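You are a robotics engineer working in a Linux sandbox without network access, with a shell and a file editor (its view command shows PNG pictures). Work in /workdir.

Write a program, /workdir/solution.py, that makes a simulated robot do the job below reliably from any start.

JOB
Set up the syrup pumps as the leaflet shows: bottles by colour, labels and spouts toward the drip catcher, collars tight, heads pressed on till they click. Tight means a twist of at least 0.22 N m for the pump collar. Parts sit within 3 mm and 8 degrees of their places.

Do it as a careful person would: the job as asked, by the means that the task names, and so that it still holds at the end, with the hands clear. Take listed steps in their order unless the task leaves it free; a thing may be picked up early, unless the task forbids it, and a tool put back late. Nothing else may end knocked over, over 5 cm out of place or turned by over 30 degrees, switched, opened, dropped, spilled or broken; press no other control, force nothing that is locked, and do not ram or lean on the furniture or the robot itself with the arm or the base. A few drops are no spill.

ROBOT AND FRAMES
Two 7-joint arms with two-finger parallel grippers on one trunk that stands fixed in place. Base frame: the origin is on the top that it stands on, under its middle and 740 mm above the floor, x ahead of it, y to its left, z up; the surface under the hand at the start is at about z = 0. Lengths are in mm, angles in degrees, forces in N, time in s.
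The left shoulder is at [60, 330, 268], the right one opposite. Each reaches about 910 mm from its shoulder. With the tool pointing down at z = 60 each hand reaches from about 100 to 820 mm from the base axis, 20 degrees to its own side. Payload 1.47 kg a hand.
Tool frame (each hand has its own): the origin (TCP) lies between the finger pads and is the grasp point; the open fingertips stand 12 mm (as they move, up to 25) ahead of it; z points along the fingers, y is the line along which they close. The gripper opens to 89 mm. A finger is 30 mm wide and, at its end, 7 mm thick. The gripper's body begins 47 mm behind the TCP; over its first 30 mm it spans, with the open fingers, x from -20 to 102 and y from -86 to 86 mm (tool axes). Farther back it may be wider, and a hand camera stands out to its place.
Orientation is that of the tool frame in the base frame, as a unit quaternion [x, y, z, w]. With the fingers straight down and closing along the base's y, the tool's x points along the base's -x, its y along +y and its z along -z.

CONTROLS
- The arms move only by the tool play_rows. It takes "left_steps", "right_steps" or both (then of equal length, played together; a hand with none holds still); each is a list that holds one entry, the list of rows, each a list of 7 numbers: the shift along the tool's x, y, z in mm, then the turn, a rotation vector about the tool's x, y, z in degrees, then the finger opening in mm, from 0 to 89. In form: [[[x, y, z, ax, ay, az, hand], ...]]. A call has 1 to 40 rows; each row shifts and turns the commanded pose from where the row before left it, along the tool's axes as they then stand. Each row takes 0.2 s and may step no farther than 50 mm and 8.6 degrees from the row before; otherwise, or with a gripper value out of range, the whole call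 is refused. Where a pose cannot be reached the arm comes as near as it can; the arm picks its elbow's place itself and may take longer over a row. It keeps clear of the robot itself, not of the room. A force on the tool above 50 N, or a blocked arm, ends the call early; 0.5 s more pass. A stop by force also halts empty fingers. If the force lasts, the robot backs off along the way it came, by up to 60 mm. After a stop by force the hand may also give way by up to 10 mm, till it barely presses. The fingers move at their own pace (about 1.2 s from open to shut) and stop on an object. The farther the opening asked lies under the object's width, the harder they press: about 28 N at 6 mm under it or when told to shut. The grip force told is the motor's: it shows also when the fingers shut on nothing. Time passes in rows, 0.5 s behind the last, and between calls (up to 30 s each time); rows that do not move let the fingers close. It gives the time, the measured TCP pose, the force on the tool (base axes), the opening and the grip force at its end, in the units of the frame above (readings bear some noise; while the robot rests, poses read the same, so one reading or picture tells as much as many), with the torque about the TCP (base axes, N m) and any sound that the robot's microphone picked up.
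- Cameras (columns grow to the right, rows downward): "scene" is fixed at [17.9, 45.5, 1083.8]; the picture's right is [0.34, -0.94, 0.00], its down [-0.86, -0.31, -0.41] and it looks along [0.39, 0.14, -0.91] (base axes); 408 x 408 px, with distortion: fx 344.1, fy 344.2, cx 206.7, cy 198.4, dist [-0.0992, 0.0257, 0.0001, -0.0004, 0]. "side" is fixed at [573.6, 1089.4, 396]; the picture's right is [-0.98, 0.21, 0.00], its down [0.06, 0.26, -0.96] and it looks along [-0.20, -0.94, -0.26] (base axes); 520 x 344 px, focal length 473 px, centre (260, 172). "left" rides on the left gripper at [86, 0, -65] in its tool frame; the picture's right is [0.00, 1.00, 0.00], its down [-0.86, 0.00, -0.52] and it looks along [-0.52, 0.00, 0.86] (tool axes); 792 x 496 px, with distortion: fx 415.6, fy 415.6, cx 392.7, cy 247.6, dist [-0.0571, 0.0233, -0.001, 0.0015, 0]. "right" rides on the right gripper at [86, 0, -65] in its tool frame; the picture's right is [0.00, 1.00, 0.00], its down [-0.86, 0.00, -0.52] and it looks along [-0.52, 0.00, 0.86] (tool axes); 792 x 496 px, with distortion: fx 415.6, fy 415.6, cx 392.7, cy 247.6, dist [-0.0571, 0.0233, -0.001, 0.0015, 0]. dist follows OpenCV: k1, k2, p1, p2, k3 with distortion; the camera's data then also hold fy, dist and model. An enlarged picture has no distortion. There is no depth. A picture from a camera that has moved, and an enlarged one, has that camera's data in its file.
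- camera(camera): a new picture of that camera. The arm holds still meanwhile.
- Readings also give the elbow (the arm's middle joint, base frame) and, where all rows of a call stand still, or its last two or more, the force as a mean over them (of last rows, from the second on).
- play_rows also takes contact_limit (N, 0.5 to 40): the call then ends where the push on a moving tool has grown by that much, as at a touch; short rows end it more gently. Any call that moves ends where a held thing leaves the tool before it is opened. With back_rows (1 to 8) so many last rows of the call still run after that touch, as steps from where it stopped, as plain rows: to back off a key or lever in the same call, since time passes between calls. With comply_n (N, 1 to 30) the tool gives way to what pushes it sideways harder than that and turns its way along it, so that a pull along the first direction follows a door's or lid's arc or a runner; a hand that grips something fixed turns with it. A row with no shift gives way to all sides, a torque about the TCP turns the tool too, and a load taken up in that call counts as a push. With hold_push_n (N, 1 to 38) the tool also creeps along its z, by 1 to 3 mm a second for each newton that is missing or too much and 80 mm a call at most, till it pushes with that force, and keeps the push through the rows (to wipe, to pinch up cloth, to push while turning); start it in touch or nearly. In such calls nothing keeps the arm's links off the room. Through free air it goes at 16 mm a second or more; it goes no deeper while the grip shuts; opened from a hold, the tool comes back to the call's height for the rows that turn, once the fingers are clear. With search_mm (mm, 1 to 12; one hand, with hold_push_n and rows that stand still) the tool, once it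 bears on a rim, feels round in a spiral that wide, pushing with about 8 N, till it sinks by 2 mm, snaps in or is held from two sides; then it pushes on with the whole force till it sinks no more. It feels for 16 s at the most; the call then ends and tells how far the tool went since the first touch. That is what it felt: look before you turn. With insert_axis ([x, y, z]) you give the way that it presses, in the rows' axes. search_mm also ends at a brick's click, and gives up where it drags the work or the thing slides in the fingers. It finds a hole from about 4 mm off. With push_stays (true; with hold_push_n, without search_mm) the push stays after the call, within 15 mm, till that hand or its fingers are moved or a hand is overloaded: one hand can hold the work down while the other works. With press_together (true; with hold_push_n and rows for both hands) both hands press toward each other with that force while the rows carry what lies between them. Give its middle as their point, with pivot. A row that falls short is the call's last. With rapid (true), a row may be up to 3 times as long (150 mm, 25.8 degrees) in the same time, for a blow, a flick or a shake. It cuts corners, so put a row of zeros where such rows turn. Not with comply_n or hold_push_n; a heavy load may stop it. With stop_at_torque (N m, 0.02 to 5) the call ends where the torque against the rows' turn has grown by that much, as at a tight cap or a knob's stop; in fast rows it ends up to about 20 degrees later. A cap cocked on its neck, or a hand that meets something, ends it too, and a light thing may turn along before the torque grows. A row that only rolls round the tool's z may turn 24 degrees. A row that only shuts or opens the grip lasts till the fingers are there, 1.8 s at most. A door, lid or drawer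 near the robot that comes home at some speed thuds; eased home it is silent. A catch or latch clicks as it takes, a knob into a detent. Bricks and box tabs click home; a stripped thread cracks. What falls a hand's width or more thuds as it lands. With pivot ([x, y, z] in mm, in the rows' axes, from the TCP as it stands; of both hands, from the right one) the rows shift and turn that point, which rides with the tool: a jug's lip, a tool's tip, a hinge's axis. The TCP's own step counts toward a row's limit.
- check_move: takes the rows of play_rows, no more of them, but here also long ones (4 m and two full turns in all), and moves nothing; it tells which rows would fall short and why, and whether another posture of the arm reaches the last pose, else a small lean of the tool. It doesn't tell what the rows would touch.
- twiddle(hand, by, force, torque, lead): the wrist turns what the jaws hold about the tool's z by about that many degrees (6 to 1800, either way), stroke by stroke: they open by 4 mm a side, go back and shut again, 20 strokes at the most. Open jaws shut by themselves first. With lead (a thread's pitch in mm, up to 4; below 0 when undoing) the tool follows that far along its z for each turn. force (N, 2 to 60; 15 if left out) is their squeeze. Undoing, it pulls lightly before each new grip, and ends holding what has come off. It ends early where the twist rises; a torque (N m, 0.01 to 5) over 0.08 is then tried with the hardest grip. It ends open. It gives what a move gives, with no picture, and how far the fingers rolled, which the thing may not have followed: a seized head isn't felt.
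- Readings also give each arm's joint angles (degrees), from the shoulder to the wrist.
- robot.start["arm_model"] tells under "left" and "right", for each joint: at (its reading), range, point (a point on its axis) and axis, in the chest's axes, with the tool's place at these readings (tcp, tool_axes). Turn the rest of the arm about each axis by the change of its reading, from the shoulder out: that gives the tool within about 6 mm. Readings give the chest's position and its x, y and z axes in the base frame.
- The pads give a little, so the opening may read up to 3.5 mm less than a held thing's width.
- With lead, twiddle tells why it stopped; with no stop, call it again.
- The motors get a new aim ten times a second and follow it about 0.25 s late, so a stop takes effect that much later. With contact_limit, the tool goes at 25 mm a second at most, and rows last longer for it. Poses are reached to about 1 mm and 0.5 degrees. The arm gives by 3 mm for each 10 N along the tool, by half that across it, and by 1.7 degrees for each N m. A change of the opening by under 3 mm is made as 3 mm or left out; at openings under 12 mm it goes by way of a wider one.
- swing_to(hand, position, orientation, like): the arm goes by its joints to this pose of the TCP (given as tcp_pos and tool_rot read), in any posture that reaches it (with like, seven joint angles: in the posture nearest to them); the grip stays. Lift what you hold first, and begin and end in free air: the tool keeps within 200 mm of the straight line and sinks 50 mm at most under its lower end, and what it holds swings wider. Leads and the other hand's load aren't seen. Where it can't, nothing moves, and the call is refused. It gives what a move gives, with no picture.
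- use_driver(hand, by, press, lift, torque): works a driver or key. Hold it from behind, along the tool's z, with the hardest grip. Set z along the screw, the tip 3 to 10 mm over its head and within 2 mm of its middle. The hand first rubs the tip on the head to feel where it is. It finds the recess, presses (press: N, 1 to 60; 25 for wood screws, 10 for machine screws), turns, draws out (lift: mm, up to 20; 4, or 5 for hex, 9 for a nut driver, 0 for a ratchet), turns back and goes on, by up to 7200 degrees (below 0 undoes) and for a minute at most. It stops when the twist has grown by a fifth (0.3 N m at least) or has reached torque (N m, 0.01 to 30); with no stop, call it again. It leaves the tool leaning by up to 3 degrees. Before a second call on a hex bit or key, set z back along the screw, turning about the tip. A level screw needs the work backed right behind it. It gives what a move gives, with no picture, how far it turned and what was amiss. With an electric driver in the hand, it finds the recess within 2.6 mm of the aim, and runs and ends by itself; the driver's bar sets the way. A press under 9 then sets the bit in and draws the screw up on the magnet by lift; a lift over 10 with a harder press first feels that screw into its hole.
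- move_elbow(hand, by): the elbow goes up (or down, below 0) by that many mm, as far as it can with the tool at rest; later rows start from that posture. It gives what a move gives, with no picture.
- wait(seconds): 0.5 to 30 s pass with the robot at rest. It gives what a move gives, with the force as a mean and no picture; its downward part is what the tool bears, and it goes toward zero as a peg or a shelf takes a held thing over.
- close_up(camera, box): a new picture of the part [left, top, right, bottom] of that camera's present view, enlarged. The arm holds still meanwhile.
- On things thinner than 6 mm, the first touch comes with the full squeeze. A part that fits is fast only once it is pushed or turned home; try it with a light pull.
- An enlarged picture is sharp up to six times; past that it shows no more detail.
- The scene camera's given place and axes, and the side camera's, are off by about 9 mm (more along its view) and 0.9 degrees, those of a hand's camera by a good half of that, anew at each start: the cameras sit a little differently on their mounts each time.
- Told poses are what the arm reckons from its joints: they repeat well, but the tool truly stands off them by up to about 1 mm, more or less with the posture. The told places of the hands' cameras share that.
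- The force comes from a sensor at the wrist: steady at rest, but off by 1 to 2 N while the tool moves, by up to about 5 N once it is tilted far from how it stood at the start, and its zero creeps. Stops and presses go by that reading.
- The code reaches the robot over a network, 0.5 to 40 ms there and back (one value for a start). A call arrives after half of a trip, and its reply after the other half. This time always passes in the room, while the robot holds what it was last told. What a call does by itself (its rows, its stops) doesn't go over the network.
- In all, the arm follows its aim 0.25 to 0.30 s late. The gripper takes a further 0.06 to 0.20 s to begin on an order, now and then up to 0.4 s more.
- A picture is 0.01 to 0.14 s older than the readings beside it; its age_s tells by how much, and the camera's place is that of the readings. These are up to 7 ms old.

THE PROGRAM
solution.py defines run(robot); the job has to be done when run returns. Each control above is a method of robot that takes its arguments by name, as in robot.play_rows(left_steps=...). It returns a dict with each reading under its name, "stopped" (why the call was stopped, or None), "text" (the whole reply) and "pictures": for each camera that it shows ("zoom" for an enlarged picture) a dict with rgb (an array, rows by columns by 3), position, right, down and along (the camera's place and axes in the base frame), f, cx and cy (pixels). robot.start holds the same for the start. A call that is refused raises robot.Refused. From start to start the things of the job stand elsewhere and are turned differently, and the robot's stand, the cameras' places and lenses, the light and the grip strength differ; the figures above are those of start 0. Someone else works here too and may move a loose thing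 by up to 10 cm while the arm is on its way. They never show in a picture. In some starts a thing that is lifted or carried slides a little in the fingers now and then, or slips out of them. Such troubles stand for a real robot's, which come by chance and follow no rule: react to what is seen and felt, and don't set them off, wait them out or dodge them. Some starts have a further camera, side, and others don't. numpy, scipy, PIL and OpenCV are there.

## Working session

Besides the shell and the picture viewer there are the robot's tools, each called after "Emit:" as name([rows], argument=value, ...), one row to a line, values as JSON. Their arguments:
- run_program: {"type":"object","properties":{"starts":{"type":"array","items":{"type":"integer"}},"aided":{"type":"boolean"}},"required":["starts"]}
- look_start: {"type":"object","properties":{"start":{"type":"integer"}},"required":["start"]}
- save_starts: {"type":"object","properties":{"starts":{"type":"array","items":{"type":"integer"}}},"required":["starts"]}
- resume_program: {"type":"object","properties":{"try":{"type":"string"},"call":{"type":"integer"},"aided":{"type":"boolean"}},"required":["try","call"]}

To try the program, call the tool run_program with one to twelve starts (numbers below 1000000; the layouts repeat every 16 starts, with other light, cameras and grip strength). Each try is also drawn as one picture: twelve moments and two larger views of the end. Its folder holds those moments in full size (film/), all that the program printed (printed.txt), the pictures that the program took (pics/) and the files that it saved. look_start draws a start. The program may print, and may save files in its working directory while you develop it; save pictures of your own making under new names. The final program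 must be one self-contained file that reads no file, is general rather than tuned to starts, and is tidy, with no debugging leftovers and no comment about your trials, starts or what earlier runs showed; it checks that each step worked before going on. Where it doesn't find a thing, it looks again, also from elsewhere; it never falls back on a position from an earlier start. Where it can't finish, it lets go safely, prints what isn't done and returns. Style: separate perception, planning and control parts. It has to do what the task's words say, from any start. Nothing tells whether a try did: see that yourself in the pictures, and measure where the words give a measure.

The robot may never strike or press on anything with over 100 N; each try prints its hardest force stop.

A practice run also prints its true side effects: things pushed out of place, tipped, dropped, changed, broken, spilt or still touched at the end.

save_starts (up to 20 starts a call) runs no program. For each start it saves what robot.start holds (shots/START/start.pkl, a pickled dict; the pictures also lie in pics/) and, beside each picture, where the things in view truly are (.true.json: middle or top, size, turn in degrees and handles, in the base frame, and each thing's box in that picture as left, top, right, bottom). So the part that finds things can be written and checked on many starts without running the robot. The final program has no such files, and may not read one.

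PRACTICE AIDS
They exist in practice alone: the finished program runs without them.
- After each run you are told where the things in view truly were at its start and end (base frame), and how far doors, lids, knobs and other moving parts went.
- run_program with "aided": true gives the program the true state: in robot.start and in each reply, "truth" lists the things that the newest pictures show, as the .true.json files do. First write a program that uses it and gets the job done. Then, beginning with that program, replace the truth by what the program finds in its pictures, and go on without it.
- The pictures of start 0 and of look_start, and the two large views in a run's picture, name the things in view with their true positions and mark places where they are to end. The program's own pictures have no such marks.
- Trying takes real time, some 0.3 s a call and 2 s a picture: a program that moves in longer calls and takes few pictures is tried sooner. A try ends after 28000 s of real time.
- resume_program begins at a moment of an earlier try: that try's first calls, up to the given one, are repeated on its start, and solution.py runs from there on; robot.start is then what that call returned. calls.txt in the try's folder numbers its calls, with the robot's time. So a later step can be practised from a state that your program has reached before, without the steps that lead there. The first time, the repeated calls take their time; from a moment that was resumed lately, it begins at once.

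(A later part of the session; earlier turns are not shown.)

```bash
cd /workdir; cat src/g_job.py
```

```text
# =============================================================================
# Control: looking, taking and carrying
# =============================================================================

ABOVE_ALL, PLAINLY_NEW = 350.0, 0.38


class Worker:
    """One arm at work among the things on the bench, while the other stays out of its way."""

    def __init__(self, robot):
        self.hand, self.idle = Hand(robot, "left"), Hand(robot, "right")
        self.bench = Bench()
        self.plan = None        # the one that is being carried out
        self.load = None        # the part in the fingers, posed in the tool's frame

    @property
    def carried(self):
        return self.load.at(self.hand.pose @ self.load.pose)

    def obstacles(self, *without, side=None):
        return self.bench.things(*without) + robot_in_the_way(side or self.hand.side)

    def try_routes(self, hand, goal):
        """Goes to the goal by a clear route that the arm can follow; tells whether there was one."""
        for poses in itertools.islice(routes(hand.side, hand.aim, goal, hand.asked, self.obstacles(), self.load), 5):
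            if hand.can_follow(poses):
                hand.go(poses)
                return True
        NOTE("no route", goal[:3, 3])
        return False

    def straighten(self):
        """Brings the arm back into its plain posture, in free air."""
        hand = self.hand
        goal = home(hand.side, np.clip(roll_of(hand.side, hand.aim), 60, 300))
        if not self.try_routes(hand, goal):
            hand.rise(goal[2, 3])
        if hand.pose[2, 3] > ABOVE_ALL - 10:
            hand.swing(goal)

    def reach(self, goal):
        """Goes to the goal, if need be in another posture; tells whether the arm got there."""
        if self.try_routes(self.hand, goal):
            return True
        if not self.hand.contorted:
            return False
        self.straighten()
        return self.try_routes(self.hand, goal)

    def travel(self, goal):
        if not self.reach(goal):
            raise Setback(f"the {self.hand.side} arm has no clear way")

    def park(self):
        self.hand.asked = 20.0
        for goal in PARKING[self.hand.side]:
            self.travel(goal)
        self.hand, self.idle = self.idle, self.hand

    def make_room(self):
        """Lifts both hands above all things, and takes the right arm out of the way."""
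        for hand in (self.hand, self.idle):
            hand.rise(ABOVE_ALL)
        self.hand, self.idle = self.idle, self.hand
        self.park()

    def use(self, side):
        """Makes this arm the one at work."""
        if side != self.hand.side:
            self.travel(home(self.hand.side))
            self.park()
            for goal in [*PARKING[side][-2::-1], home(side)]:
                self.travel(goal)
        if self.hand.contorted:
            self.straighten()

    def look_at(self, points, azimuth, distance, lean=0.0, margin=15.0):
        """Goes to where the camera sees the points, and returns that view; None if it gets to no such place."""
        hand = self.hand
        hand.asked = 89.0
        for tool in itertools.islice(vantages(hand.side, hand.camera, points, azimuth, distance, lean,
                                              self.obstacles()), 3):
            if self.reach(tool):
                return hand.look(points, margin)
        return None

    def calibrate(self, fingers):
        """Looks at the caddy from all sides to learn how the camera sits; returns the views."""
        mount, caddy = self.hand.mount, self.bench.caddy
        inward = heading(SHOULDERS[self.hand.side] - caddy.middle)
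        top = mapped(caddy.pose, lattice((-130, 0, 130), (-72, 0, 72), [CADDY_TOP + 1]))
        views = [self.look_at(top, inward + turn, distance, lean, 30.0) for turn, distance, lean
                 in ((125, 400, 0), (65, 300, -20), (0, 430, 10), (0, 260, 0), (-65, 420, -20), (-125, 300, 0))]
        views, before = [view for view in views if view], mount.error
        match = calibrate(mount, views, caddy, 4.0, self.bench.things(caddy), fingers)
        NOTE("calibrated", mount.error, match, len(views))
        if not match.good(0.72):
            mount.error = before
            raise Setback("the caddy does not show clearly")
        self.bench.move_station(upright(*match.pose[:2, 3], 0, yaw_of(match.pose)))
        return views

    def read_tags(self, views):
        """Which colour goes into which pocket; where the tags do not show, the leaflet's order stands."""
        caddy, others = self.bench.caddy, self.bench.things(self.bench.caddy)
        view = self.look_at(mapped(caddy.pose, np.vstack(TAGS) - (0, 1, 0)), yaw_of(caddy.pose) + 90, 280)
        self.bench.colours = pocket_colours(caddy, [view] if view else views, others) or LEAFLET_COLOURS

    def look_at_side(self, bottle, turn):
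        """A view of the side that faces -y after this turn of the bottle's frame; the view also corrects that frame."""
        side = bottle.pose @ twist(about_z=turn)
        patches = mapped(side, LABEL_PATCHES.reshape(-1, 3) - (0, 1, 0))
        if view := self.look_at(patches, yaw_of(side) + 90, 230, margin=60.0):
            if (match := self.sight(bottle, (4, 4, 0, 0, 0, 3), view)).good():
                bottle.pose = match.pose
        return view

    def read_label(self, bottle, views=()):
        """Looks at the bottle's sides, as far as the camera gets at them, till it is clear which bears the label."""
        if len(bottle.label_turns) > 1:
            narrow_label(bottle, views, self.bench.things(bottle))
        for turn in FACES:
            if turn in bottle.label_turns and len(bottle.label_turns) > 1 and (view := self.look_at_side(bottle, turn)):
                narrow_label(bottle, [view], self.bench.things(bottle))

    def examine(self, feet, sure, views):
        """Looks at a place from three sides, if a part is missing. If the camera can't get near, these views do."""
        bench = self.bench
        if bench.missing():
            spot, size = bench.free_point(feet.mean(0)), max(PARTS[name].radius for name in bench.missing())
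            inward, extent = heading(SHOULDERS["left"] - spot), max(np.ptp(feet[:, :2], axis=0).max() / 2 + size, 55.0)
            close = [view for turn in (-95, 0, 95)
                     if (view := self.look_at(spot[None], inward + turn, 230 + size, margin=extent))]
            far = best_views(views, Thing("spot", SPRING, twist(*spot - SPRING.middle)), bench.things(), 3)
            bench.examine(feet, sure, close if len(close) > 1 else close + far)

    def seek(self, views, near):
        """Looks wherever a missing part may have come to rest, the likely places first."""
        bench = self.bench
        novelties = bench.novelties(views) if bench.missing() else []
        NOTE("novelties", [(feet.mean(0), clearness) for feet, clearness in novelties])
        for feet, clearness in novelties:
            if clearness > PLAINLY_NEW:
                self.examine(feet, True, views)
        bench.find_standing(views)
        for feet in bench.hiding_places(near) + [feet for feet, clearness in novelties if clearness <= PLAINLY_NEW]:
            self.examine(feet, False, views)

    def look_over_table(self):
        """Yields ever more views of the table: one round of them, then another from elsewhere."""
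        views = []
        self.use("left")
        for poses in SURVEYS:
            self.hand.asked = 89.0
            views += [self.hand.look() for tool in poses if self.reach(tool)]
            if views:
                yield views

    def sort_stock(self, views):
        """Reads the bottles' colours and labels, and notes which parts are in their slots."""
        self.bench.name_bottles(views)
        for bottle in [part for part in self.bench.loose if part.name == "bottle" and part.standing]:
            self.read_label(bottle, views)
        self.bench.note_seated()

    def first_survey(self):
        """Finds all things, and how the camera sits."""
        for views in self.look_over_table():
            self.bench = bench = Bench()
            if bench.find_caddy(views):
                bench.find_fixtures(views)
                bench.find_standing(views)
                if not bench.missing():
                    break
        if not self.bench.caddy:
            raise Setback("the caddy does not show")
        self.read_tags(views + self.calibrate(self.hand.fingers_in(views)))
        bench.remember(views)
        self.sort_stock(views)

    def survey_again(self, near):
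        """Finds what has moved or fallen, beginning near where something went wrong."""
        bench, found = self.bench, False
        for views in self.look_over_table():
            if found := bench.find_station(views):
                bench.check_loose(views)
                bench.find_fixtures(views)
                self.seek(views, near)
                if not bench.missing():
                    break
        if not found:
            raise Setback("the caddy does not show")
        bench.doubt([])
        self.sort_stock(views)

    def sight(self, thing, spread, view=None, within=()):
        """The thing's match from where the hand is, near its expected pose. Within are the things that make it up."""
        view = view or self.hand.look(thing.points, 6 + max(spread[:3]))
        match = locate(thing, [view], spread, self.bench.things(thing, *within) + ([self.carried] if self.load else []))
        NOTE("sight", thing.name, match, untwist(inverse(thing.pose) @ match.pose))
        return match

    def has_hold(self):
        return self.hand.grips and abs(self.hand.opening - self.plan.hold.width) < 4

    def check_load(self, view=None):
        """Makes sure that the part is still in the fingers, and finds how it sits there."""
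        hand, name = self.hand, self.load.name
        if not self.has_hold():
            raise Setback(f"the {name} is not in the fingers")
        if not hand.mount.known:
            return
        view = view or hand.look(self.carried.points, 10)
        pinch = hand.pose @ twist(z=fingertips_ahead(hand.opening) - 6)
        match = fit(self.carried, [view], (2, 0, 0, 0, 0, 0), (0, 0.5, 0.3, 0.3, 0.7, 0.3), axes=pinch)
        NOTE("in hand", name, match, untwist(inverse(pinch) @ match.pose @ inverse(self.carried.pose) @ pinch), TRUE(name, self.carried.middle))
        for sunk in (3, 13, 23):
            if match.good(0.9 if sunk < 10 else 0.7):
                break
            slid = fit(self.carried.at(raised(self.carried.pose, -sunk)), [view], (4, 0, 6, 0, 6, 0),
                       (0, 0.5, 0, 0.5, 0, 0.5), axes=pinch)
            NOTE("slid" if slid.share > match.share + 0.1 else "no slide", name, slid, untwist(inverse(pinch) @ slid.pose @ inverse(self.carried.pose) @ pinch))
            match = slid if slid.share > match.share + 0.1 else match
        if not match.good(0.35, 10):
            raise Setback(f"the {name} does not sit in the fingers as it should")
        self.load.pose = inverse(hand.pose) @ match.pose

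    def approach(self, plan):
        """Goes to the plan's part and looks where exactly it is. Tells whether the plan still fits it."""
        self.plan, part, hold = plan, plan.part, plan.hold
        self.hand.asked = hold.width + hold.spare
        self.travel(backed_off(part, plan.grasp, APPROACH))
        if not self.hand.mount.known:
            return True
        view = self.hand.look(part.points, 10)
        match = self.sight(part, (4.2, 4.2, 0, 0, 0, 0 if part.standing and hold.alike == ANY_TURN else 4), view)
        if not match.good(0.5):
            raise Setback(f"the {part.name} is not where it was")
        part.pose = match.pose
        if part.name == "collar" and overturned(part, view, self.bench.things(part)):
            part.pose = part.pose @ END_OVER_END
            return False
        return True

    def take(self):
        """Grips the plan's part and lifts it."""
        hand, plan, part, hold = self.hand, self.plan, self.plan.part, self.plan.hold
        hand.move(backed_off(part, plan.grasp, 55))
        if hand.feel(plan.grasp, 6) and length(hand.pose[:3, 3] - plan.grasp[:3, 3]) > 2.5:
            raise Setback(f"the fingers met something beside the {part.name}")
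        hand.set_fingers(hold.width - hold.squeeze)
        if not self.has_hold():
            hand.set_fingers(hold.width + hold.spare)
            raise Setback(f"the fingers did not close on the {part.name}")
        self.load = part.at(inverse(hand.pose) @ part.pose)
        self.load.pose[1, 3] -= mapped(self.load.pose, UP * hold.height)[1]
        self.bench.loose.remove(part)
        hand.move(drawn_out(part, hold, hand.aim), 15)
        self.check_load()

    def holding_at(self, pose):
        """The tool's pose that brings the load to this pose."""
        return pose @ inverse(self.load.pose)

    def let_go(self, place):
        """Opens the fingers a little and draws the hand back. Returns the part, now loose at the place."""
        hand, part = self.hand, self.load.at(place)
        hand.set_fingers(self.plan.hold.width + (5 if part.name == "catcher" else 10))
        self.load = None
        self.bench.loose.append(part)
        hand.move(backed_off(part, hand.aim, RETREAT), 12)
        return part

    def set_down(self, place):
        """Lowers the load toward the place till it touches, and leaves it there. Returns the part."""
        if not self.hand.feel(self.holding_at(raised(place, 6)), 4):
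            self.hand.feel(self.holding_at(raised(place, -4)), 4)
        return self.let_go(place)

    def put_back(self):
        plan = self.plan
        if apart(self.carried.pose, plan.place) < 20:
            self.hand.rise(plan.release[2, 3] + plan.hold.hover)
        self.travel(drawn_out(plan.part, plan.hold, self.holding_at(plan.part.pose)))
        self.set_down(plan.part.pose)

    def put_down_here(self):
        self.set_down(raised(self.carried.pose, -lowest(self.carried)))

    def back_off(self):
        """After a setback: gets rid of what the hand still holds, and lifts it clear."""
        for way_out in (self.put_back, self.put_down_here):
            with contextlib.suppress(Setback):
                if self.load and self.hand.grips:
                    way_out()
        self.load = None
        self.bench.forget_near(self.hand.pose)
        with contextlib.suppress(Setback):
            self.hand.rise(max(self.hand.aim[2, 3] + 130, 260))
            self.hand.retrace(200.0)
```

```bash
cd /workdir; cat src/h_steps.py
```

```text
# =============================================================================
# The job
# =============================================================================

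THREAD_PITCH, COLLAR_TORQUE = 3.0, 0.3
PLAIN_COST, MISHAP_COST, TURNOVER_COST, DEAD_END_COST = 24.0, 8.0, 120.0, 250.0
DETOUR_COSTS = {"left": 8.0, "right": 45.0}
MOST_EFFORTS = 7
# The height above where a part comes to rest at which it is still free, and that at which it may be let go.
ENTRIES = {"bottle": (29, 4), "body": (118, 3), "collar": (59, 6.5), "spring": (49, 4), "head": (18, 10.5)}
# Shifts and turns against the catcher's seat, each with the pace at which it is gone to.
CATCHER_WAY = (((-2, 1.5, 18, 8, 1.2), 10), ((-2, 1.5, 8.3, 8, 1.2), 2), ((0.7, 0, 8.3, 8, 1.2), 1),
               ((0.5, 0, 5.5, 8, 0), 1), ((0.3, -1, 5, 8, 0), 1))


class Job(Worker):
    """The leaflet's steps."""

    def __init__(self, robot):
        super().__init__(robot)
        self.fastened = set()       # slots
        self.mishaps = []           # the tool's poses at which something went wrong

    # ---- Choosing what to move, and how

    def direct_plans(self, part, pocket):
        bench = self.bench
        passed = [bench.caddy] if part.name == "catcher" else bench.stack(pocket)
        return plans(picks("left", part, self.obstacles(side="left")), bench.place_of(part.name, pocket), pocket,
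                     self.obstacles(*passed, side="left"))

    def onward_cost(self, part, pocket):
        """The cost of the next move of a part that waits at an open place: to its slot, or onto its foot or side."""
        others = self.obstacles(side="left")
        if tilt_of(part.pose) > 135:
            return TURNOVER_COST + 0.05 * abs(length(part.middle - SHOULDERS["left"]) - 480)
        found = (self.direct_plans(part, pocket) if goes_straight_in(part)
                 else plans(picks("left", part, others), upright(*part.middle[:2]), None, others))
        return found[0].cost if found else DEAD_END_COST

    def detours(self, part, pocket, rests):
        """Ways to move a part to an open place and rest it there, costed together with its next move."""
        self.bench.loose.remove(part)
        more_holds = () if part.at(rests[0]).standing else SHIFTING_HOLDS.get(part.name, ())
        taken = {side: picks(side, part, self.obstacles(side=side), more_holds) for side in DETOUR_COSTS}
        found = []
        for place in [place for rest in rests for place in open_places(part, rest, self.obstacles())]:
            ways = [plan for side in taken for plan in plans(taken[side], place, None, self.obstacles(side=side))[:6]]
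            if ways and ((onward := self.onward_cost(part.at(place), pocket)) < DEAD_END_COST or not part.standing):
                found += [replace(plan, cost=0.5 * plan.cost + onward + DETOUR_COSTS[plan.side]) for plan in ways]
        self.bench.loose.append(part)
        return found

    def options(self, parts, pocket):
        """Yields lists of plans for these parts: first the plain ways, then those with more steps."""
        direct = [plan for part in parts if goes_straight_in(part) and part.label_turns == (0,)
                  for plan in self.direct_plans(part, pocket)[:24]]
        yield [plan for plan in direct if plan.cost < PLAIN_COST]
        yield ([plan for plan in direct if plan.cost >= PLAIN_COST]
               + [plan for part in parts if part.name != "body" and (part.standing or not goes_straight_in(part))
                  for plan in self.detours(part, pocket, [np.eye(4)])])
        yield [plan for part in parts if not part.standing for plan in self.detours(part, pocket, lying_rests(part))]

    def first_possible(self, found):
        """The cheapest of the plans that its arm can carry out; that arm is then at work."""
        def cost(plan):
            return plan.cost + MISHAP_COST * sum(apart(mishap, tool) < 40 and np.allclose(mishap[:3, :3], tool[:3, :3], atol=0.3)
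                                                 for mishap in self.mishaps for tool in (plan.grasp, plan.release))

        for plan in sorted(found, key=cost)[:60]:
            self.use(plan.side)
            if (legs := way_of(plan, self.hand.aim, self.obstacles())) and self.hand.can_follow(*legs):
                NOTE("plan", plan.part, plan.side, HELD(plan), plan.pocket, plan.cost)
                return plan
            NOTE("not possible", plan.part, plan.side, HELD(plan), plan.cost, bool(legs))
        return None

    def choose(self, name):
        """The best way to fill a slot with a part of this kind, or else to move one to a better place.

        A part that blocks a slot comes first, then one that has fallen.
        """
        bench = self.bench
        parts = [part for part in bench.loose if part.name == name]
        parts = [part for part in parts if bench.pocket_under(part) is not None][:1] or parts
        for standing, pocket in itertools.product((False, True), bench.open_pockets(name)):
            fitting = [part for part in parts if part.standing == standing and part.colour in ("", bench.colours[pocket])]
            for found in self.options(fitting, pocket):
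                if plan := self.first_possible(found):
                    return plan
        bench.doubt(parts)
        raise Setback(f"no {name} is to be seen within reach")

    # ---- Putting a part into its slot

    def step_aside(self, station):
        """Moves a load that is held from the side to where the camera sees most of the station beyond it."""
        hand, back = self.hand, -unit(self.hand.aim[:3, 2] * (1, 1, 0))
        ways = [line(hand.aim, twist(*by * back + aside * np.cross(UP, back) + 12 * UP) @ hand.aim, 15)
                for by, aside in lattice((0, 40, 80, 120, 160), (0, -45, 45, -90, 90))]

        def worth(way):
            outline = Outline(hand.view_from(way[-1]), station, [self.load.at(way[-1] @ self.load.pose)])
            return len(outline) * outline.scale ** 2

        for way in sorted(ways, key=worth, reverse=True):
            if clearance(way, hand.opening, self.obstacles(), self.load) > 3 and hand.can_follow(way):
                hand.go(way)
                return

    def aim(self):
        """From one picture of the load and of what it goes onto, the place as the arm must take it.

        All that lies under the place is found as a whole; then, if it shows well, the part that takes the load.
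        """
        plan, bench, start = self.plan, self.bench, self.hand.aim
        if plan.part.name in ("catcher", "bottle"):
            under, mate = [bench.caddy, *bench.placed.values()], bench.caddy
            spot, margin = mapped(plan.place, self.load.shape.points * (1, 1, 0)), 60
        else:
            under, mate = bench.stack(plan.pocket), bench.stack(plan.pocket)[:2][-1]
            spot, margin = np.vstack([part.points[part.points[:, 2] > 100] for part in under]), 12
        whole = joined("station", under)
        if not plan.part.standing:
            self.step_aside(whole)
        self.check_load(view := self.hand.look(np.vstack([self.carried.points, spot]), margin))
        if not (match := self.sight(whole, (3, 3, 0, 0, 0, 1.5), view, under)).good(0.4):
            raise Setback("the caddy is not where it was")
        change = match.pose @ inverse(whole.pose)
        if (match := self.sight(mate.at(change @ mate.pose), (1, 1, 0, 0, 0, 0), view, [mate])).good(0.65, 35):
            change = match.pose @ inverse(mate.pose)
        if not plan.part.standing:
            self.hand.move(start, 15)
        return change @ plan.place

    def lower(self, place):
        """Lowers the load onto the place till it touches; returns how far above it that was."""
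        self.hand.feel(self.holding_at(raised(place, -2.5)), 4 if self.load.name == "bottle" else 3, 3.0)
        NOTE("lowered", untwist(inverse(place) @ self.carried.pose), self.hand.force)
        return self.carried.pose[2, 3] - place[2, 3]

    def put_catcher(self, place):
        """The tray's back wall leaves no room for a finger, so the catcher goes in tilted, a corner first."""
        flip = twist(about_z=180 * round(yaw_of(inverse(self.bench.caddy.pose) @ place) / 180))
        for step, pace in CATCHER_WAY:
            self.hand.move(self.holding_at(place @ flip @ twist(*step) @ flip), pace)
        return True

    def put_on(self, place):
        """Lowers the load to where it rests; if it bears on a rim, feels round. Tells whether it got there."""
        free, may_stay = ENTRIES[self.load.name]
        self.hand.move(self.holding_at(raised(place, free)), 6)
        if (above := self.lower(place)) > may_stay:
            self.hand.press(8, 12, search_mm=3)
            NOTE("searched", untwist(inverse(place) @ self.carried.pose), self.hand.force, self.hand.reply["text"][:300])
            above = self.lower(place)
        return above <= may_stay

    def put_head(self, place):
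        """The head goes over the stem with some friction."""
        self.put_on(place)
        self.hand.press(13, 10)
        NOTE("pressed", untwist(inverse(place) @ self.carried.pose), self.hand.force)
        return self.carried.pose[2, 3] < place[2, 3] + 5

    def put_in(self):
        """Puts the load into the slot under it and lets go. Returns the part."""
        name = self.load.name
        put = {"catcher": self.put_catcher, "head": self.put_head}.get(name, self.put_on)
        for _ in range(3):
            place = self.aim()
            if put(rest := raised(place, UNFASTENED.get(name, 0.0))):
                return self.let_go(rest)
            self.hand.move(self.holding_at(raised(place, self.plan.hold.hover)), 10)
        raise Setback(f"the {name} does not go in")

    def see_seated(self, part):
        """Looks how a part sits that was left in the caddy; it counts as placed only if it sits right."""
        match = self.sight(part, (2, 2, 6, 0, 0, 0 if HOLDS[part.name].alike == ANY_TURN else 3))
        NOTE("placed", part.name, TRUE(part.name, part.pose[:, 3]))
        if not match.good(0.45):
            raise Setback(f"the {part.name} is not on its seat")
        part.pose = match.pose
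        if part.name == "bottle" and (view := self.look_at_side(part, 0)):
            if shows_label(part.pose, [view], self.bench.things(part)) is False:
                part.label_turns = FACES[1:]
        self.bench.note_seated()

    def nudge(self, catcher):
        """Drags the catcher with the shut fingertips, at the end that is farthest from its place in the tray."""
        place = self.bench.place_of("catcher", 1)
        place = place @ twist(about_z=180 * round(yaw_of(inverse(place) @ catcher.pose) / 180))
        spot, goal = max(((mapped(catcher.pose, end), mapped(place, end)) for end in lattice((-70, 70), [0], [CATCHER_TOP])),
                         key=lambda pair: length(pair[1][:2] - pair[0][:2]))
        tool = self.stand_over(spot + UP * fingertips_ahead(0), ANY_TURN, 0, 12, [catcher])
        self.hand.set_fingers(0)
        self.hand.feel(raised(tool, -10), 3, 3.0)
        self.hand.press(4, 14, (goal - spot)[:2])
        self.hand.asked = 89.0
        self.hand.move(raised(self.hand.aim, RETREAT), 8)
        catcher.pose = twist(*(goal - spot)) @ catcher.pose
        self.see_seated(catcher)

    def install(self, name):
        """Takes a part to its slot, or to a place from which it gets there better."""
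        for part in self.bench.loose:
            if part.name == name == "catcher" and self.bench.pocket_under(part) is not None:
                self.nudge(part)
                return
        if not self.approach(plan := self.choose(name)):
            return
        self.take()
        self.travel(self.holding_at(raised(plan.place, plan.hold.hover)))
        if plan.pocket is not None:
            self.see_seated(self.put_in())
            return
        self.check_load()
        if (part := self.set_down(plan.place)).standing and part.label_turns != (0,):
            self.use("left")
            self.read_label(part)

    # ---- Fastening

    def stand_over(self, point, azimuths, stroke, opening, passed):
        """Brings the hand above the point, upright and with room for the stroke; returns its pose at the point."""
        self.use("left")
        hand = self.hand
        hand.asked = opening
        for tool in stances(point, azimuths, stroke, opening, self.obstacles(*passed)):
            there = next(routes(hand.side, hand.aim, raised(tool, 45), opening, self.obstacles()), None)
            if there and hand.can_follow(there, [tool], line(tool, tool @ twist(about_z=-stroke))):
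                hand.go(there)
                return tool
        raise Setback("the hand has no room above the caddy")

    def straddle(self, pocket, part, azimuths, stroke):
        """Brings the open fingers down round a placed part."""
        hold = HOLDS[part.name]
        point = part.pose[:3, 3] + UP * (hold.height + 5 + fingertips_ahead(hold.width))
        tool = self.stand_over(point, azimuths, stroke, hold.width + 17, self.bench.stack(pocket))
        if not (match := self.sight(part, (3, 3, 0, 0, 0, 0))).good(0.45):
            raise Setback(f"the {part.name} is not where it was")
        tool[:2, 3] = match.pose[:2, 3]
        if self.hand.feel(tool, 6):
            raise Setback(f"the fingers met something beside the {part.name}")

    def is_down(self, part):
        """Looks at a placed collar or head, notes its turn and height, and tells whether it is all the way down."""
        seat_z, travel = SEATS_Z[part.name], UNFASTENED[part.name]
        midway = part.at(raised(part.pose, seat_z + travel / 2 - part.pose[2, 3]))
        match = self.sight(midway, (3, 3, travel, 0, 0, 7 if part.name == "head" else 0), within=[part])
        NOTE("fastened", TRUE(part.name, part.pose[:, 3]))
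        if not match.good(0.45):
            raise Setback(f"the {part.name} is not where it was")
        down = match.pose[2, 3] < seat_z + 2.5
        part.pose = upright(*part.pose[:2, 3], seat_z if down else match.pose[2, 3], yaw_of(match.pose))
        return down

    def fasten_collar(self, pocket):
        """Screws the collar down till it is tight. One that has jammed on the way is undone again."""
        collar = self.bench.placed["collar", pocket]
        self.straddle(pocket, collar, ANY_TURN, -100)
        hand = self.hand
        for _ in range(4):
            rolled, stopped = hand.screw(1440, COLLAR_TORQUE, THREAD_PITCH)
            if tight := rolled < 25 and "torque asked" in stopped:
                break
        hand.move(raised(hand.aim, RETREAT), 12)
        if not self.is_down(collar):
            sunk = max(SEATS_Z["collar"] + UNFASTENED["collar"] - collar.pose[2, 3], 0.0)
            self.straddle(pocket, collar, ANY_TURN, 100)
            hand.screw(-360 * sunk / THREAD_PITCH - 180, 1.5 * COLLAR_TORQUE, -THREAD_PITCH)
            hand.set_fingers(HOLDS["collar"].width + 12)
            collar.pose = raised(collar.pose, sunk)
            raise Setback("the collar does not go down")
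        if not tight:
            raise Setback("the collar does not come tight")

    def turn_head(self, pocket, within):
        """Turns the head on its stem till the spout points over the catcher."""
        head, hold = self.bench.placed["head", pocket], HOLDS["head"]
        for _ in range(5):
            if abs(astray := wrapped(yaw_of(self.bench.caddy.pose) - yaw_of(head.pose))) < within:
                return
            stroke = np.clip(astray, -95, 95)
            self.straddle(pocket, head, np.add(hold.turns, yaw_of(head.pose)), stroke)
            hand = self.hand
            hand.set_fingers(hold.width - 4)
            before = hand.pose
            hand.follow(line(hand.aim, hand.aim @ twist(about_z=-stroke), turn=4.0), stop_at_torque=0.15)
            hand.set_fingers(hold.width + 10)
            head.pose = head.pose @ twist(about_z=yaw_of(hand.pose @ inverse(before)))
            hand.move(raised(hand.aim, RETREAT), 12)
            self.is_down(head)
        raise Setback("the spout does not turn toward the catcher")

    def press_home(self, tool):
        """Presses down with the shut fingertips from about this pose, harder step by step, till something clicks."""
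        hand = self.hand
        hand.set_fingers(0)
        hand.feel(raised(tool, -6), 4, 3.0)
        for _ in range(24):
            if "snap" in hand.heard or hand.force[2] > 46 or hand.pose[2, 3] < tool[2, 3] - 12:
                break
            astray = tool[:2, 3] - hand.pose[:2, 3]
            hand.follow([twist(*0.7 * astray, -2.5 if hand.force[2] < 20 else -1.3) @ hand.aim])
        hand.move(raised(tool, 8), 4)
        hand.asked = 60.0
        hand.move(raised(tool, 45), 8)

    def fasten_head(self, pocket):
        """Turns the head right and presses it down till it clicks."""
        head = self.bench.placed["head", pocket]
        self.turn_head(pocket, 3.5)
        top = head.pose[:3, 3] + UP * (HEAD.height + fingertips_ahead(0))
        tool = self.stand_over(top, ANY_TURN, 0, 50, self.bench.stack(pocket))
        if not self.is_down(head):
            self.press_home(tool)
            if not self.is_down(head):
                raise Setback("the head does not click")
        self.turn_head(pocket, 5.5)

    # ---- The order of the work

    def steps_left(self):
        """The steps still to do, in the leaflet's order, each as a verb and a slot."""
        placed = self.bench.placed
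        return ([("fasten", slot) for slot in placed if slot[0] in UNFASTENED and slot not in self.fastened]
                + [("put in", slot) for slot in SLOTS if slot not in placed])

    def do(self, verb, slot):
        if verb == "put in":
            self.install(slot[0])
        else:
            (self.fasten_collar if slot[0] == "collar" else self.fasten_head)(slot[1])
            self.fastened.add(slot)

    def work(self, surveyed=False):
        """Goes through the steps. After each setback it takes stock anew; it gives up on a step that keeps failing."""
        efforts = collections.Counter()
        while self.steps_left() and efforts[progress := len(self.bench.placed) + len(self.fastened)] < MOST_EFFORTS:
            efforts[progress] += 1
            try:
                if not self.bench.first_views:
                    self.first_survey()
                elif not surveyed:
                    self.survey_again(self.mishaps[-1])
                surveyed = True
                CHECKPOINT(self)
                NOTE("step", self.steps_left()[:1])
                for step in self.steps_left()[:1]:
                    self.do(*step)
            except Setback as setback:
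                print(f"Setback: {setback}.")
                NOTE("SETBACK", setback)
                self.mishaps.append(self.hand.pose)
                self.back_off()
                surveyed = False


def run(robot):
    job = Job(robot)
    with contextlib.suppress(Setback):
        job.make_room()
    job.work()
    with contextlib.suppress(Setback):
        job.travel(home(job.hand.side))
    left = [f"{verb} the {name}" + ("" if name == "catcher" else f" of pump {pocket + 1}")
            for verb, (name, pocket) in job.steps_left()]
    print("Not done: " + "; ".join(left) if left else "The pumps are set up.")
```

```bash
cd /workdir; cat src/d_survey.py
```

```text
def line_with_ends(half):
    """The outline of a lone straight edge; an edge that runs on beyond its ends matches it badly."""
    ends = [samples(between((side * (half + 10), 0, 0), (side * (half + 100), 0, 0), 6), (1, 0, 0), 0)
            for side in (-1, 1)]
    return np.vstack([samples(between((-half, 0, 0), (half, 0, 0), 6), (0, 1, 0), 0), *ends])


def turns(*angles):
    return tuple(twist(about_z=angle) for angle in angles)


@dataclass(frozen=True)
class Sought:
    """How a kind of thing is searched for on the chart and then confirmed in the views."""
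    shape: Shape
    level: float
    step: float                     # of the chart
    yaws: tuple                     # tried on the chart
    spread: tuple                   # tried in the views
    share: float                    # of its edge samples that must show there
    guesses: tuple = turns(0)       # poses that the chart cannot tell apart
    outline: np.ndarray = None      # if not that of the shape's top

    def candidates(self, views, foot, most):
        outline = top_outline(self.shape, self.level) if self.outline is None else self.outline
        poses = Chart(views, self.step).search(outline, foot + self.level, self.yaws, most)
        return [raised(pose, foot) for pose in poses]


SOUGHT = {
    "leaflet": Sought(LEAFLET, 5.0, 4.0, range(0, 180, 2), (25, 6, 0, 0, 0, 1.5), 0.8, turns(0, 180),
                      line_with_ends(210)),
    "jar": Sought(JAR, 0.0, 4.0, (0,), (10, 10, 0, 0, 0, 0), 0.56, outline=samples(spokes(40) * 50, spokes(40), 0)),
    "caddy": Sought(CADDY, CADDY_TOP, 4.0, range(0, 360, 3), (6, 6, 0, 0, 0, 3), 0.55),
    "rack": Sought(RACK, RACK_TOP, 4.0, range(0, 180, 3), (6, 5, 0, 0, 0, 3), 0.55),
    "bottle": Sought(BOTTLE, NECK_Z - 1, 1.5, (0,), (2, 2, 0, 0, 0, 17), 0.5, turns(0, 30, 60)),
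    "catcher": Sought(CATCHER, CATCHER_TOP, 2.5, range(0, 180, 3), (4.2, 3, 0, 0, 0, 2.5), 0.55),
    "head": Sought(HEAD, 25.0, 2.0, range(0, 360, 10), (3, 3, 0, 0, 0, 8), 0.5),
    "collar": Sought(COLLAR, 19.4, 1.5, (0,), (2, 2, 0, 0, 0, 0), 0.55),
    "spring": Sought(SPRING, 21.0, 1.5, (0,), (2, 2, 0, 0, 0, 0), 0.5),
}


def best_views(views, thing, others, most):
    """The views that show the thing best: much of it, and from near by."""
    points = mapped(thing.pose, thing.shape.points[::max(1, len(thing.shape.points) // 40)])
    points = points[points[:, 2] >= np.median(points[:, 2])]
    worth = np.array([view.sees(points, others).mean() ** 2 / length(view.eye - thing.middle) for view in views])
    return [views[index] for index in np.argsort(-worth)[:most] if worth[index] > 0]


def slots_astray(catcher, views, others):
    """By how many slots the catcher's row of slots in the views is shifted against its pose."""
    shifts = np.arange(-3, 4)
    xs = SLOTS_X[0] + np.arange(shifts[0], len(SLOTS_X) + shifts[-1]) * SLOT_PITCH
    points, votes = mapped(catcher.pose, lattice(xs, (-8, 8, -17.6, 17.6), [CATCHER_TOP + 0.5])), np.zeros(len(xs))
    for view in views:
        seen = view.sees(points, others).reshape(-1, 4).all(1)
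        tones = np.log(read_pixels(view.rgb, view.project(points)).mean(1) + 4).reshape(-1, 4)
        darker = tones[:, 2:].min(1) - tones[:, :2].max(1)
        if seen.any() and (usual := np.median(darker[seen])) > 0.1:
            votes += seen * (np.clip(darker / usual, 0, 1) - 0.4)
    return shifts[np.argmax(np.convolve(votes, np.ones(len(SLOTS_X)), "valid") - 0.1 * np.abs(shifts))]


def locate(thing, views, spread, others):
    """The thing's match near its pose; the spread counts along level axes."""
    match = fit(thing, views, spread, others=others, axes=thing.pose if thing.standing else twist(*thing.middle))
    if thing.name == "catcher" and (astray := slots_astray(thing.at(match.pose), views, others)):
        return fit(thing.at(match.pose @ twist(x=astray * SLOT_PITCH)), views, np.minimum(spread, 1), others=others)
    return match


def confirm(thing, views, spread, others, guesses=turns(0)):
    """The thing's best match near its pose, in the views that show it best."""
    near = best_views(views, thing, others, 4)
    return max((locate(thing.at(thing.pose @ guess), near, spread, others) for guess in guesses),
               key=lambda match: match.share)


def overlaps(thing, others):
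    """Whether the thing would stand in the room that another takes up."""
    points = mapped(thing.pose, (thing.shape.points + thing.shape.middle) / 2)
    return any(other.distance(points).min() < 0 for other in others
               if length(other.middle - thing.middle) < other.shape.radius + thing.shape.radius)


def find(name, count, views, others, foot=0.0):
    """Up to so many things of a kind that stand on the foot's level, clear of the others; the clearest first."""
    sought, good, tried = SOUGHT[name], [], 0
    for pose in sought.candidates(views, foot, 24):
        thing = Thing(name, sought.shape, pose)
        if not overlaps(thing, others):
            match, tried = confirm(thing, views, sought.spread, others, sought.guesses), tried + 1
            if match.good(sought.share) and not overlaps(thing.at(match.pose), others):
                good.append(match)
        if tried >= count + 2 and len(good) >= count:
            break
    NOTE(name, tried, good)
    found = []
    for match in sorted(good, key=lambda match: -match.share):
        if len(found) < count and not overlaps(thing := Thing(name, sought.shape, match.pose), found):
            found.append(thing)
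    return found


def bodies_in(rack, views, others):
    """The bodies that hang in the rack."""
    hung = [Thing("body", BODY, rack.pose @ twist(x, 0, RACK_TOP - FLANGE_Z)) for x in RACK_X]
    matches = [confirm(body, views, (3, 3, 0, 0, 0, 0), [rack, *others]) for body in hung]
    NOTE("bodies", [round(match.share, 2) for match in matches])
    return [Thing("body", BODY, match.pose) for match in matches if match.good()]


# By how much a part is tipped and rolled when it rests on a level, and when it leans on something.
RESTING = {"catcher": [(0, 0)], "bottle": [(0, 0), (90, 0)], "body": [(84.6, 0)],
           "collar": [(0, 0), (90, 0), (180, 0)], "spring": [(0, 0), (90, 0)],
           "head": [(0, 0), (78.7, 12), (78.7, 168), (180, 0)]}
LEANING = {"catcher": [(8, 0), (22, 90)], "bottle": [(20, 0), (72, 0), (108, 0)],
           "body": [(0, 0), (58, 0), (73, 0), (97, 0), (110, 0)],
           "collar": [(28, 0), (65, 0), (115, 0), (152, 0)], "spring": [],
           "head": [(165, 90), (165, 270), *((78.7, 90 + side * by) for side in (-1, 1) for by in (90, 104, 118, 135))]}
# The share of its edge samples from which on a part is taken to be recognised.
TELLING = {"catcher": 0.6, "bottle": 0.6, "body": 0.68, "collar": 0.68, "spring": 0.72, "head": 0.5}


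def rough_poses(name, feet, views, others):
    """Poses, each with its attitude, in which a part with its middle over one of the feet may show in the views.

    Feet on the table are lifted onto whatever stands there.
    """
    shape, centre, guesses = PARTS[name], feet.mean(0), []
    ground = Ground([] if feet[:, 2].any() else others, centre)
    maps = [EdgeMap(view, centre, [other for other in others if other.name in ("collar", "spring", "head")])
            for view in views]
    for attitude in RESTING[name] + LEANING[name]:
        tries, rest = [], resting(shape, *attitude)
        for yaw in spaced(0, 360, np.degrees(5 / shape.radius))[1:]:
            thing = Thing(name, shape, upright(*centre, yaw) @ rest)
            shifts = feet - centre + np.outer(ground.lifts(thing, feet - centre), UP)
            scores, count = map(sum, zip(*(edges.scores(thing, shifts) for edges in maps)))
            tries.append((scores.max() / (count + 20), attitude, twist(*shifts[scores.argmax()]) @ thing.pose))
        guesses += sorted(tries, key=lambda found: -found[0])[:3]
    return [guess[1:] for guess in sorted(guesses, key=lambda found: -found[0])[:10]]


def recognise(name, feet, views, others):
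    """The best match of a part that lies in any way over the feet. The odder the pose, the less its share counts."""
    shape, matches = PARTS[name], [Match(np.eye(4), 0.0, 0)]
    for attitude, pose in rough_poses(name, feet, views, others):
        thing, rise = Thing(name, shape, pose), 3.0 * (pose[2, 3] > resting(shape, *attitude)[2, 3] + 0.5)
        for spread, doubt in (((3, 3, rise, 0, 0, 230 / shape.radius), 0.05 * (attitude in LEANING[name])),
                              ((1.5, 1.5, 2.5 + rise, 9, 9, 3), 0.06)):
            thing = thing.at(fit(thing, views, spread, others=others, axes=twist(*thing.middle)).pose)
            if not doubt or min(other.distance(thing.points).min() for other in others) < 6:
                match = loose_match(thing, views, others)
                matches.append(replace(match, share=match.share - doubt - 10 / max(match.count, 1)))
    return max(matches, key=lambda match: match.share)


def overturned(collar, view, others):
    """Whether a collar's narrow hole is at the other end than its pose has it."""
    holes = [loose_match(Thing("hole", COLLAR_HOLE, collar.pose @ turn), [view], others)
             for turn in (np.eye(4), END_OVER_END)]
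    NOTE("holes", holes)
    return np.diff([(hole.share - 0.4) * hole.count for hole in holes])[0] > 4


HUES = {"red": 0.0, "orange": 30.0, "green": 130.0}


def colours_on(views, pose, patch, normal, others):
    """For each view that shows a flat patch, given in the pose's frame: its colours, and how large it shows."""
    points, normal = mapped(pose, patch), pose[:3, :3] @ normal
    for view in views:
        sight = view.eye - points.mean(0)
        if (facing := unit(sight) @ normal) > 0.15 and view.sees(points, others).mean() > 0.9:
            yield read_pixels(view.rgb, view.project(points)) + 4.0, facing * 400 / length(sight)


def hue_of(views, pose, patch, normal, others):
    """The patch's hue, or None where no view shows it."""
    tints = [size * (colours / colours.sum(1, keepdims=True)).mean(0) @ np.exp(2j * np.pi * np.arange(3) / 3)
             for colours, size in colours_on(views, pose, patch, normal, others)]
    return float(np.angle(sum(tints), deg=True)) if tints else None


def name_hues(hues, names):
    """Deals out the colours' names to the hues, each at most once."""
    return min(itertools.permutations(names, len(hues)),
               key=lambda order: sum(wrapped(hue - HUES[name]) ** 2 for hue, name in zip(hues, order)))


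TAGS = [lattice(x + spaced(-24, 24, 4), [-2.6], (20, 24, 28)) for x in POCKETS_X]
LABEL_PATCHES = np.array([lattice((-14, -12, 12, 14), [-25.2], (72, 76, 80, 84)),     # paper beside the label's dot
                          lattice((-3, -1, 1, 3), [-25.2], (74, 76, 78, 80)),         # the dot
                          lattice((-12, -4, 4, 12), [-25.2], (94, 96, 98, 100))])     # the bottle above the label
FACES = (0, 90, 180, 270)


def pocket_colours(caddy, views, others):
    """The colours of the pockets' tags, or None where the views leave them open."""
    hues = [hue_of(views, caddy.pose, tag, (0, -1, 0), others) for tag in TAGS]
    NOTE("tags", hues)
    return None if None in hues else name_hues(hues, HUES)


def hue_of_bottle(bottle, views):
    """The hue of the side that lies uppermost."""
    if bottle.standing:
        return hue_of(views, bottle.pose, spokes(16) * 19 + UP * SHOULDER_Z, UP, []) or 0.0
    up = bottle.pose[2, :3]
    return hue_of(views, bottle.pose, lattice([0], spaced(-16, 16, 4), (95, 99)) + 25.2 * up, up, []) or 0.0


def shows_label(pose, views, others):
    """Whether the -y side of a bottle at this pose bears the label; None where no view shows that side."""
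    shown = list(colours_on(views, pose, LABEL_PATCHES.reshape(-1, 3), (0, -1, 0), others))
    if not shown or max(size for _, size in shown) < 0.2:
        return None
    pale = np.log([np.median(colours.min(1).reshape(3, -1), axis=1) for colours, _ in shown])
    NOTE("label", yaw_of(pose), np.average(pale[:, 0] - pale[:, 1:].max(1), weights=[size ** 2 for _, size in shown]))
    return bool(np.average(pale[:, 0] - pale[:, 1:].max(1), weights=[size ** 2 for _, size in shown]) > 0.4)


def narrow_label(bottle, views, others):
    """Strikes out the sides that the views show bare. Once one side is left, it becomes the bottle's -y side."""
    shown = {turn: shows_label(bottle.pose @ twist(about_z=turn), views, others) for turn in bottle.label_turns}
    left = [turn for turn in shown if shown[turn]] or [turn for turn in shown if shown[turn] is None] or FACES
    if len(left) == 1:
        bottle.pose, left = bottle.pose @ twist(about_z=left[0]), [0]
    bottle.label_turns = tuple(left)


# =============================================================================
# Perception: what stands where on the table
# =============================================================================

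SHOULDERS = {"left": np.array([60.0, 330.0, 268.0]), "right": np.array([60.0, -330.0, 268.0])}
TRUNK = [Thing("post", POST, np.eye(4)), Thing("mast", MAST, twist(-5, 0, 105, about_y=-13))]
ROBOT = [*TRUNK, *(Thing("arm", ARM_FOOT, upright(*shoulder[:2])) for shoulder in SHOULDERS.values())]

SEATS_Z = {"bottle": POCKET_FLOOR, "body": POCKET_FLOOR + NECK_Z - FLANGE_Z, "collar": 125.0, "spring": 144.6,
           "head": 170.0}
UNFASTENED = {"collar": 9.0, "head": 6.0}       # how much higher these rest till they are screwed or pressed down
SLOTS = [("catcher", 1), *itertools.product(SEATS_Z, (1, 0, 2))]


def seat(name, pocket):
    """A part's place in the caddy's frame."""
    if name == "catcher":
        return upright(0, TRAY_Y, TRAY_FLOOR)
    return upright(POCKETS_X[pocket], POCKET_Y, SEATS_Z[name])


def feet_around(points):
    """The points over which the middle of a part may be if it shows, perhaps only in part, as this patch."""
    reach = min(length(points - points.mean(0), axis=1).max() + 8, 46)
    feet = lattice(*[spaced(-reach, reach, 2)] * 2, [0])
    return points.mean(0) + feet[length(feet, axis=1) < reach]


class Bench:
    """What is known to be on the table. Placed parts are kept by their slot, a name and a pocket."""

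    def __init__(self):
        self.caddy, self.loose, self.fixtures, self.placed = None, [], [], {}
        self.colours = None     # of the pockets
        self.first_views, self.first_things = [], []
        self.doubted = []       # finds that the next search passes over

    def things(self, *without):
        """All that takes up room, but for these."""
        known = [self.caddy, *self.placed.values(), *self.loose, *self.fixtures]
        return [thing for thing in known if thing is not None and thing not in without]

    def place_of(self, name, pocket):
        return self.caddy.pose @ seat(name, pocket)

    def stack(self, pocket):
        return [part for (name, where), part in self.placed.items() if where == pocket and name != "catcher"]

    def open_pockets(self, name):
        return [pocket for kind, pocket in SLOTS if kind == name and (kind, pocket) not in self.placed]

    def lacking(self, name):
        """How many parts of a kind are not accounted for."""
        return len(self.open_pockets(name)) - sum(part.name == name for part in self.loose)

    def missing(self):
        return [name for name in PARTS if self.lacking(name) > 0]

    def pocket_under(self, part):
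        """The open pocket in or over which a loose part stands, or None."""
        return next((pocket for pocket in self.open_pockets(part.name)
                     if part.standing and apart(part.pose, self.place_of(part.name, pocket)) < 20), None)

    def sits(self, part, pocket):
        """Whether a part that stands over the pocket is the right one, and is down on its seat."""
        offset = inverse(self.place_of(part.name, pocket)) @ part.pose
        if part.name == "bottle" and not (part.colour == self.colours[pocket] and part.label_turns == (0,)
                                          and abs(yaw_of(offset)) < 8):
            return False
        return length(offset[:2, 3]) < 5 and -3 < offset[2, 3] < UNFASTENED.get(part.name, 0.0) + 2.7

    def note_seated(self):
        """Counts the loose parts that sit on their seats as placed."""
        for part in list(self.loose):
            if (pocket := self.pocket_under(part)) is not None and self.sits(part, pocket):
                self.loose.remove(part)
                rest = raised(self.place_of(part.name, pocket), UNFASTENED.get(part.name, 0.0))
                self.placed[part.name, pocket] = part.at(upright(*rest[:3, 3], yaw_of(part.pose)))

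    def move_station(self, pose):
        change = pose @ inverse(self.caddy.pose)
        for part in (self.caddy, *self.placed.values()):
            part.pose = change @ part.pose

    def find_caddy(self, views):
        """Finds the caddy, and with it how the camera sits. Tells whether it did."""
        for pose in SOUGHT["caddy"].candidates(views, 0.0, 4):
            caddy = Thing("caddy", CADDY, pose)
            views[0].mount.error = np.zeros(6)
            match = calibrate(views[0].mount, best_views(views, caddy, [], 6), caddy, 18.0)
            NOTE("caddy", match, views[0].mount.error)
            if match.good(0.72):
                self.caddy = caddy.at(upright(*match.pose[:2, 3], 0, yaw_of(match.pose)))
                return True
        return False

    def find_station(self, views):
        """Finds the caddy anew, with whatever is in it. Tells whether it did."""
        station = joined("station", [self.caddy, *self.placed.values()])
        best = confirm(station, views, (5, 5, 0, 0, 0, 2), ROBOT)
        if not best.good(0.55):
            guesses = SOUGHT["caddy"].candidates(views, 0.0, 4)
            guesses += [catcher.pose @ twist(about_z=turn) @ twist(y=-TRAY_Y, z=-TRAY_FLOOR) for turn in (0, 180)
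                        for catcher in find("catcher", 1, views, ROBOT, TRAY_FLOOR)]
            best = max([best, *(confirm(station.at(pose), views, (6, 6, 0, 0, 0, 3), ROBOT) for pose in guesses)],
                       key=lambda match: match.share)
        NOTE("station", best)
        if best.good(0.45):
            self.move_station(best.pose)
        return best.good(0.45)

    def find_fixtures(self, views):
        """Finds what is not to be moved, and the bodies in the rack."""
        if not any(thing.name == "wall" for thing in self.fixtures):
            self.fixtures = find("leaflet", 1, views, [self.caddy, *ROBOT])
            self.fixtures += [Thing("wall", WALL, leaflet.pose) for leaflet in self.fixtures]
            self.fixtures += find("jar", 1, views, self.things() + ROBOT)
        self.loose = [part for part in self.loose if not (part.name == "body" and part.standing)]
        racks = [thing for thing in self.fixtures if thing.name == "rack"]
        self.fixtures = [thing for thing in self.fixtures if thing not in racks]
        others = self.things() + ROBOT
        if not any(confirm(rack, views, (2, 2, 0, 0, 0, 1), others).good(0.5) for rack in racks):
            racks = find("rack", 2, views, others) or racks
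        if hung := {rack: bodies_in(rack, views, others) for rack in racks}:
            self.fixtures.append(max(hung, key=lambda rack: len(hung[rack])))
            self.loose += hung[self.fixtures[-1]][:self.lacking("body")]

    def add(self, part):
        self.loose.append(replace(part, label_turns=FACES) if part.name == "bottle" else part)

    def find_standing(self, views):
        """Finds the missing parts that stand on the table, the large ones first."""
        for name in ("bottle", "catcher", "head", "collar", "spring"):
            for part in find(name, self.lacking(name), views, self.things() + ROBOT) if self.lacking(name) else ():
                self.add(part)

    def check_loose(self, views):
        """Forgets the loose parts that the views do not show where they were."""
        for part in list(self.loose):
            match = confirm(part, views, (2, 2, 0, 0, 0, 2), self.things() + ROBOT)
            if match.good(0.55):
                part.pose = match.pose
            else:
                NOTE("gone", part, match)
                self.loose.remove(part)

    def forget_near(self, tool):
        self.loose = [part for part in self.loose if length(part.middle[:2] - tool[:2, 3]) > 90]

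    def doubt(self, parts):
        self.loose, self.doubted = [part for part in self.loose if part not in parts], parts

    def remember(self, views):
        self.first_views, self.first_things = views, [replace(thing) for thing in self.things()]

    def novelties(self, views):
        """Where something shows that was not there at first and is not known: each by its feet and its clearness."""
        def changed(things, others):
            return [thing for thing in things
                    if not any(thing.name == other.name and length(thing.points - other.points, axis=1).max() < 4
                               for other in others)]

        now = self.things()
        patches = new_patches(views, self.first_views, changed(now, self.first_things) + ROBOT,
                              changed(self.first_things, now))
        return [(feet_around(np.c_[points, np.zeros(len(points))]), clearness) for clearness, points in patches[:5]]

    def hiding_places(self, near):
        """The feet of the places in the caddy where the part that is due may have come to rest, the near ones first."""
        name = next(name for name in PARTS if self.open_pockets(name))
        seats = [mapped(self.place_of(name, pocket), lattice(*[spaced(-6, 6, 2)] * 2, spaced(0, 28, 2)))
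                 for pocket in self.open_pockets(name)]
        tops = [mapped(self.caddy.pose, lattice(x + spaced(-48, 48, 2.5), spaced(-80, 80, 2.5), [0])) for x in POCKETS_X]
        return [feet for group in (seats, tops) if self.lacking(name)
                for feet in sorted(group, key=lambda feet: length(feet.mean(0)[:2] - near[:2, 3]))]

    def free_point(self, foot):
        """A point in free air, as near above the foot as may be."""
        points = foot + lattice(spaced(-30, 30, 6), spaced(-30, 30, 6), spaced(15, 75, 6))
        room = np.min([thing.distance(points) for thing in self.things()], axis=0)
        return points[np.argmin(length(points - foot, axis=1) + 10 * np.maximum(15 - room, 0))]

    def examine(self, feet, sure, views):
        """Adds the missing parts that the views show over the feet."""
        while views and self.missing():
            matches = {name: recognise(name, feet, views, self.things() + ROBOT) for name in self.missing()}
            NOTE("examined", feet.mean(0), sure, len(views), list(matches.items()))
            name = max(matches, key=lambda name: matches[name].share - TELLING[name])
            part = Thing(name, PARTS[name], matches[name].pose)
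            if not matches[name].good(TELLING[name] - 0.15 * sure) or overlaps(part, self.loose + self.doubted):
                return
            self.add(part)
            sure = False

    def name_bottles(self, views):
        bottles = [part for part in self.loose if part.name == "bottle"]
        colours = set(HUES) - {part.colour for part in self.placed.values()}
        for bottle, colour in zip(bottles, name_hues([hue_of_bottle(bottle, views) for bottle in bottles], colours)):
            bottle.colour = colour
        NOTE("stock", self.loose, self.fixtures)
```

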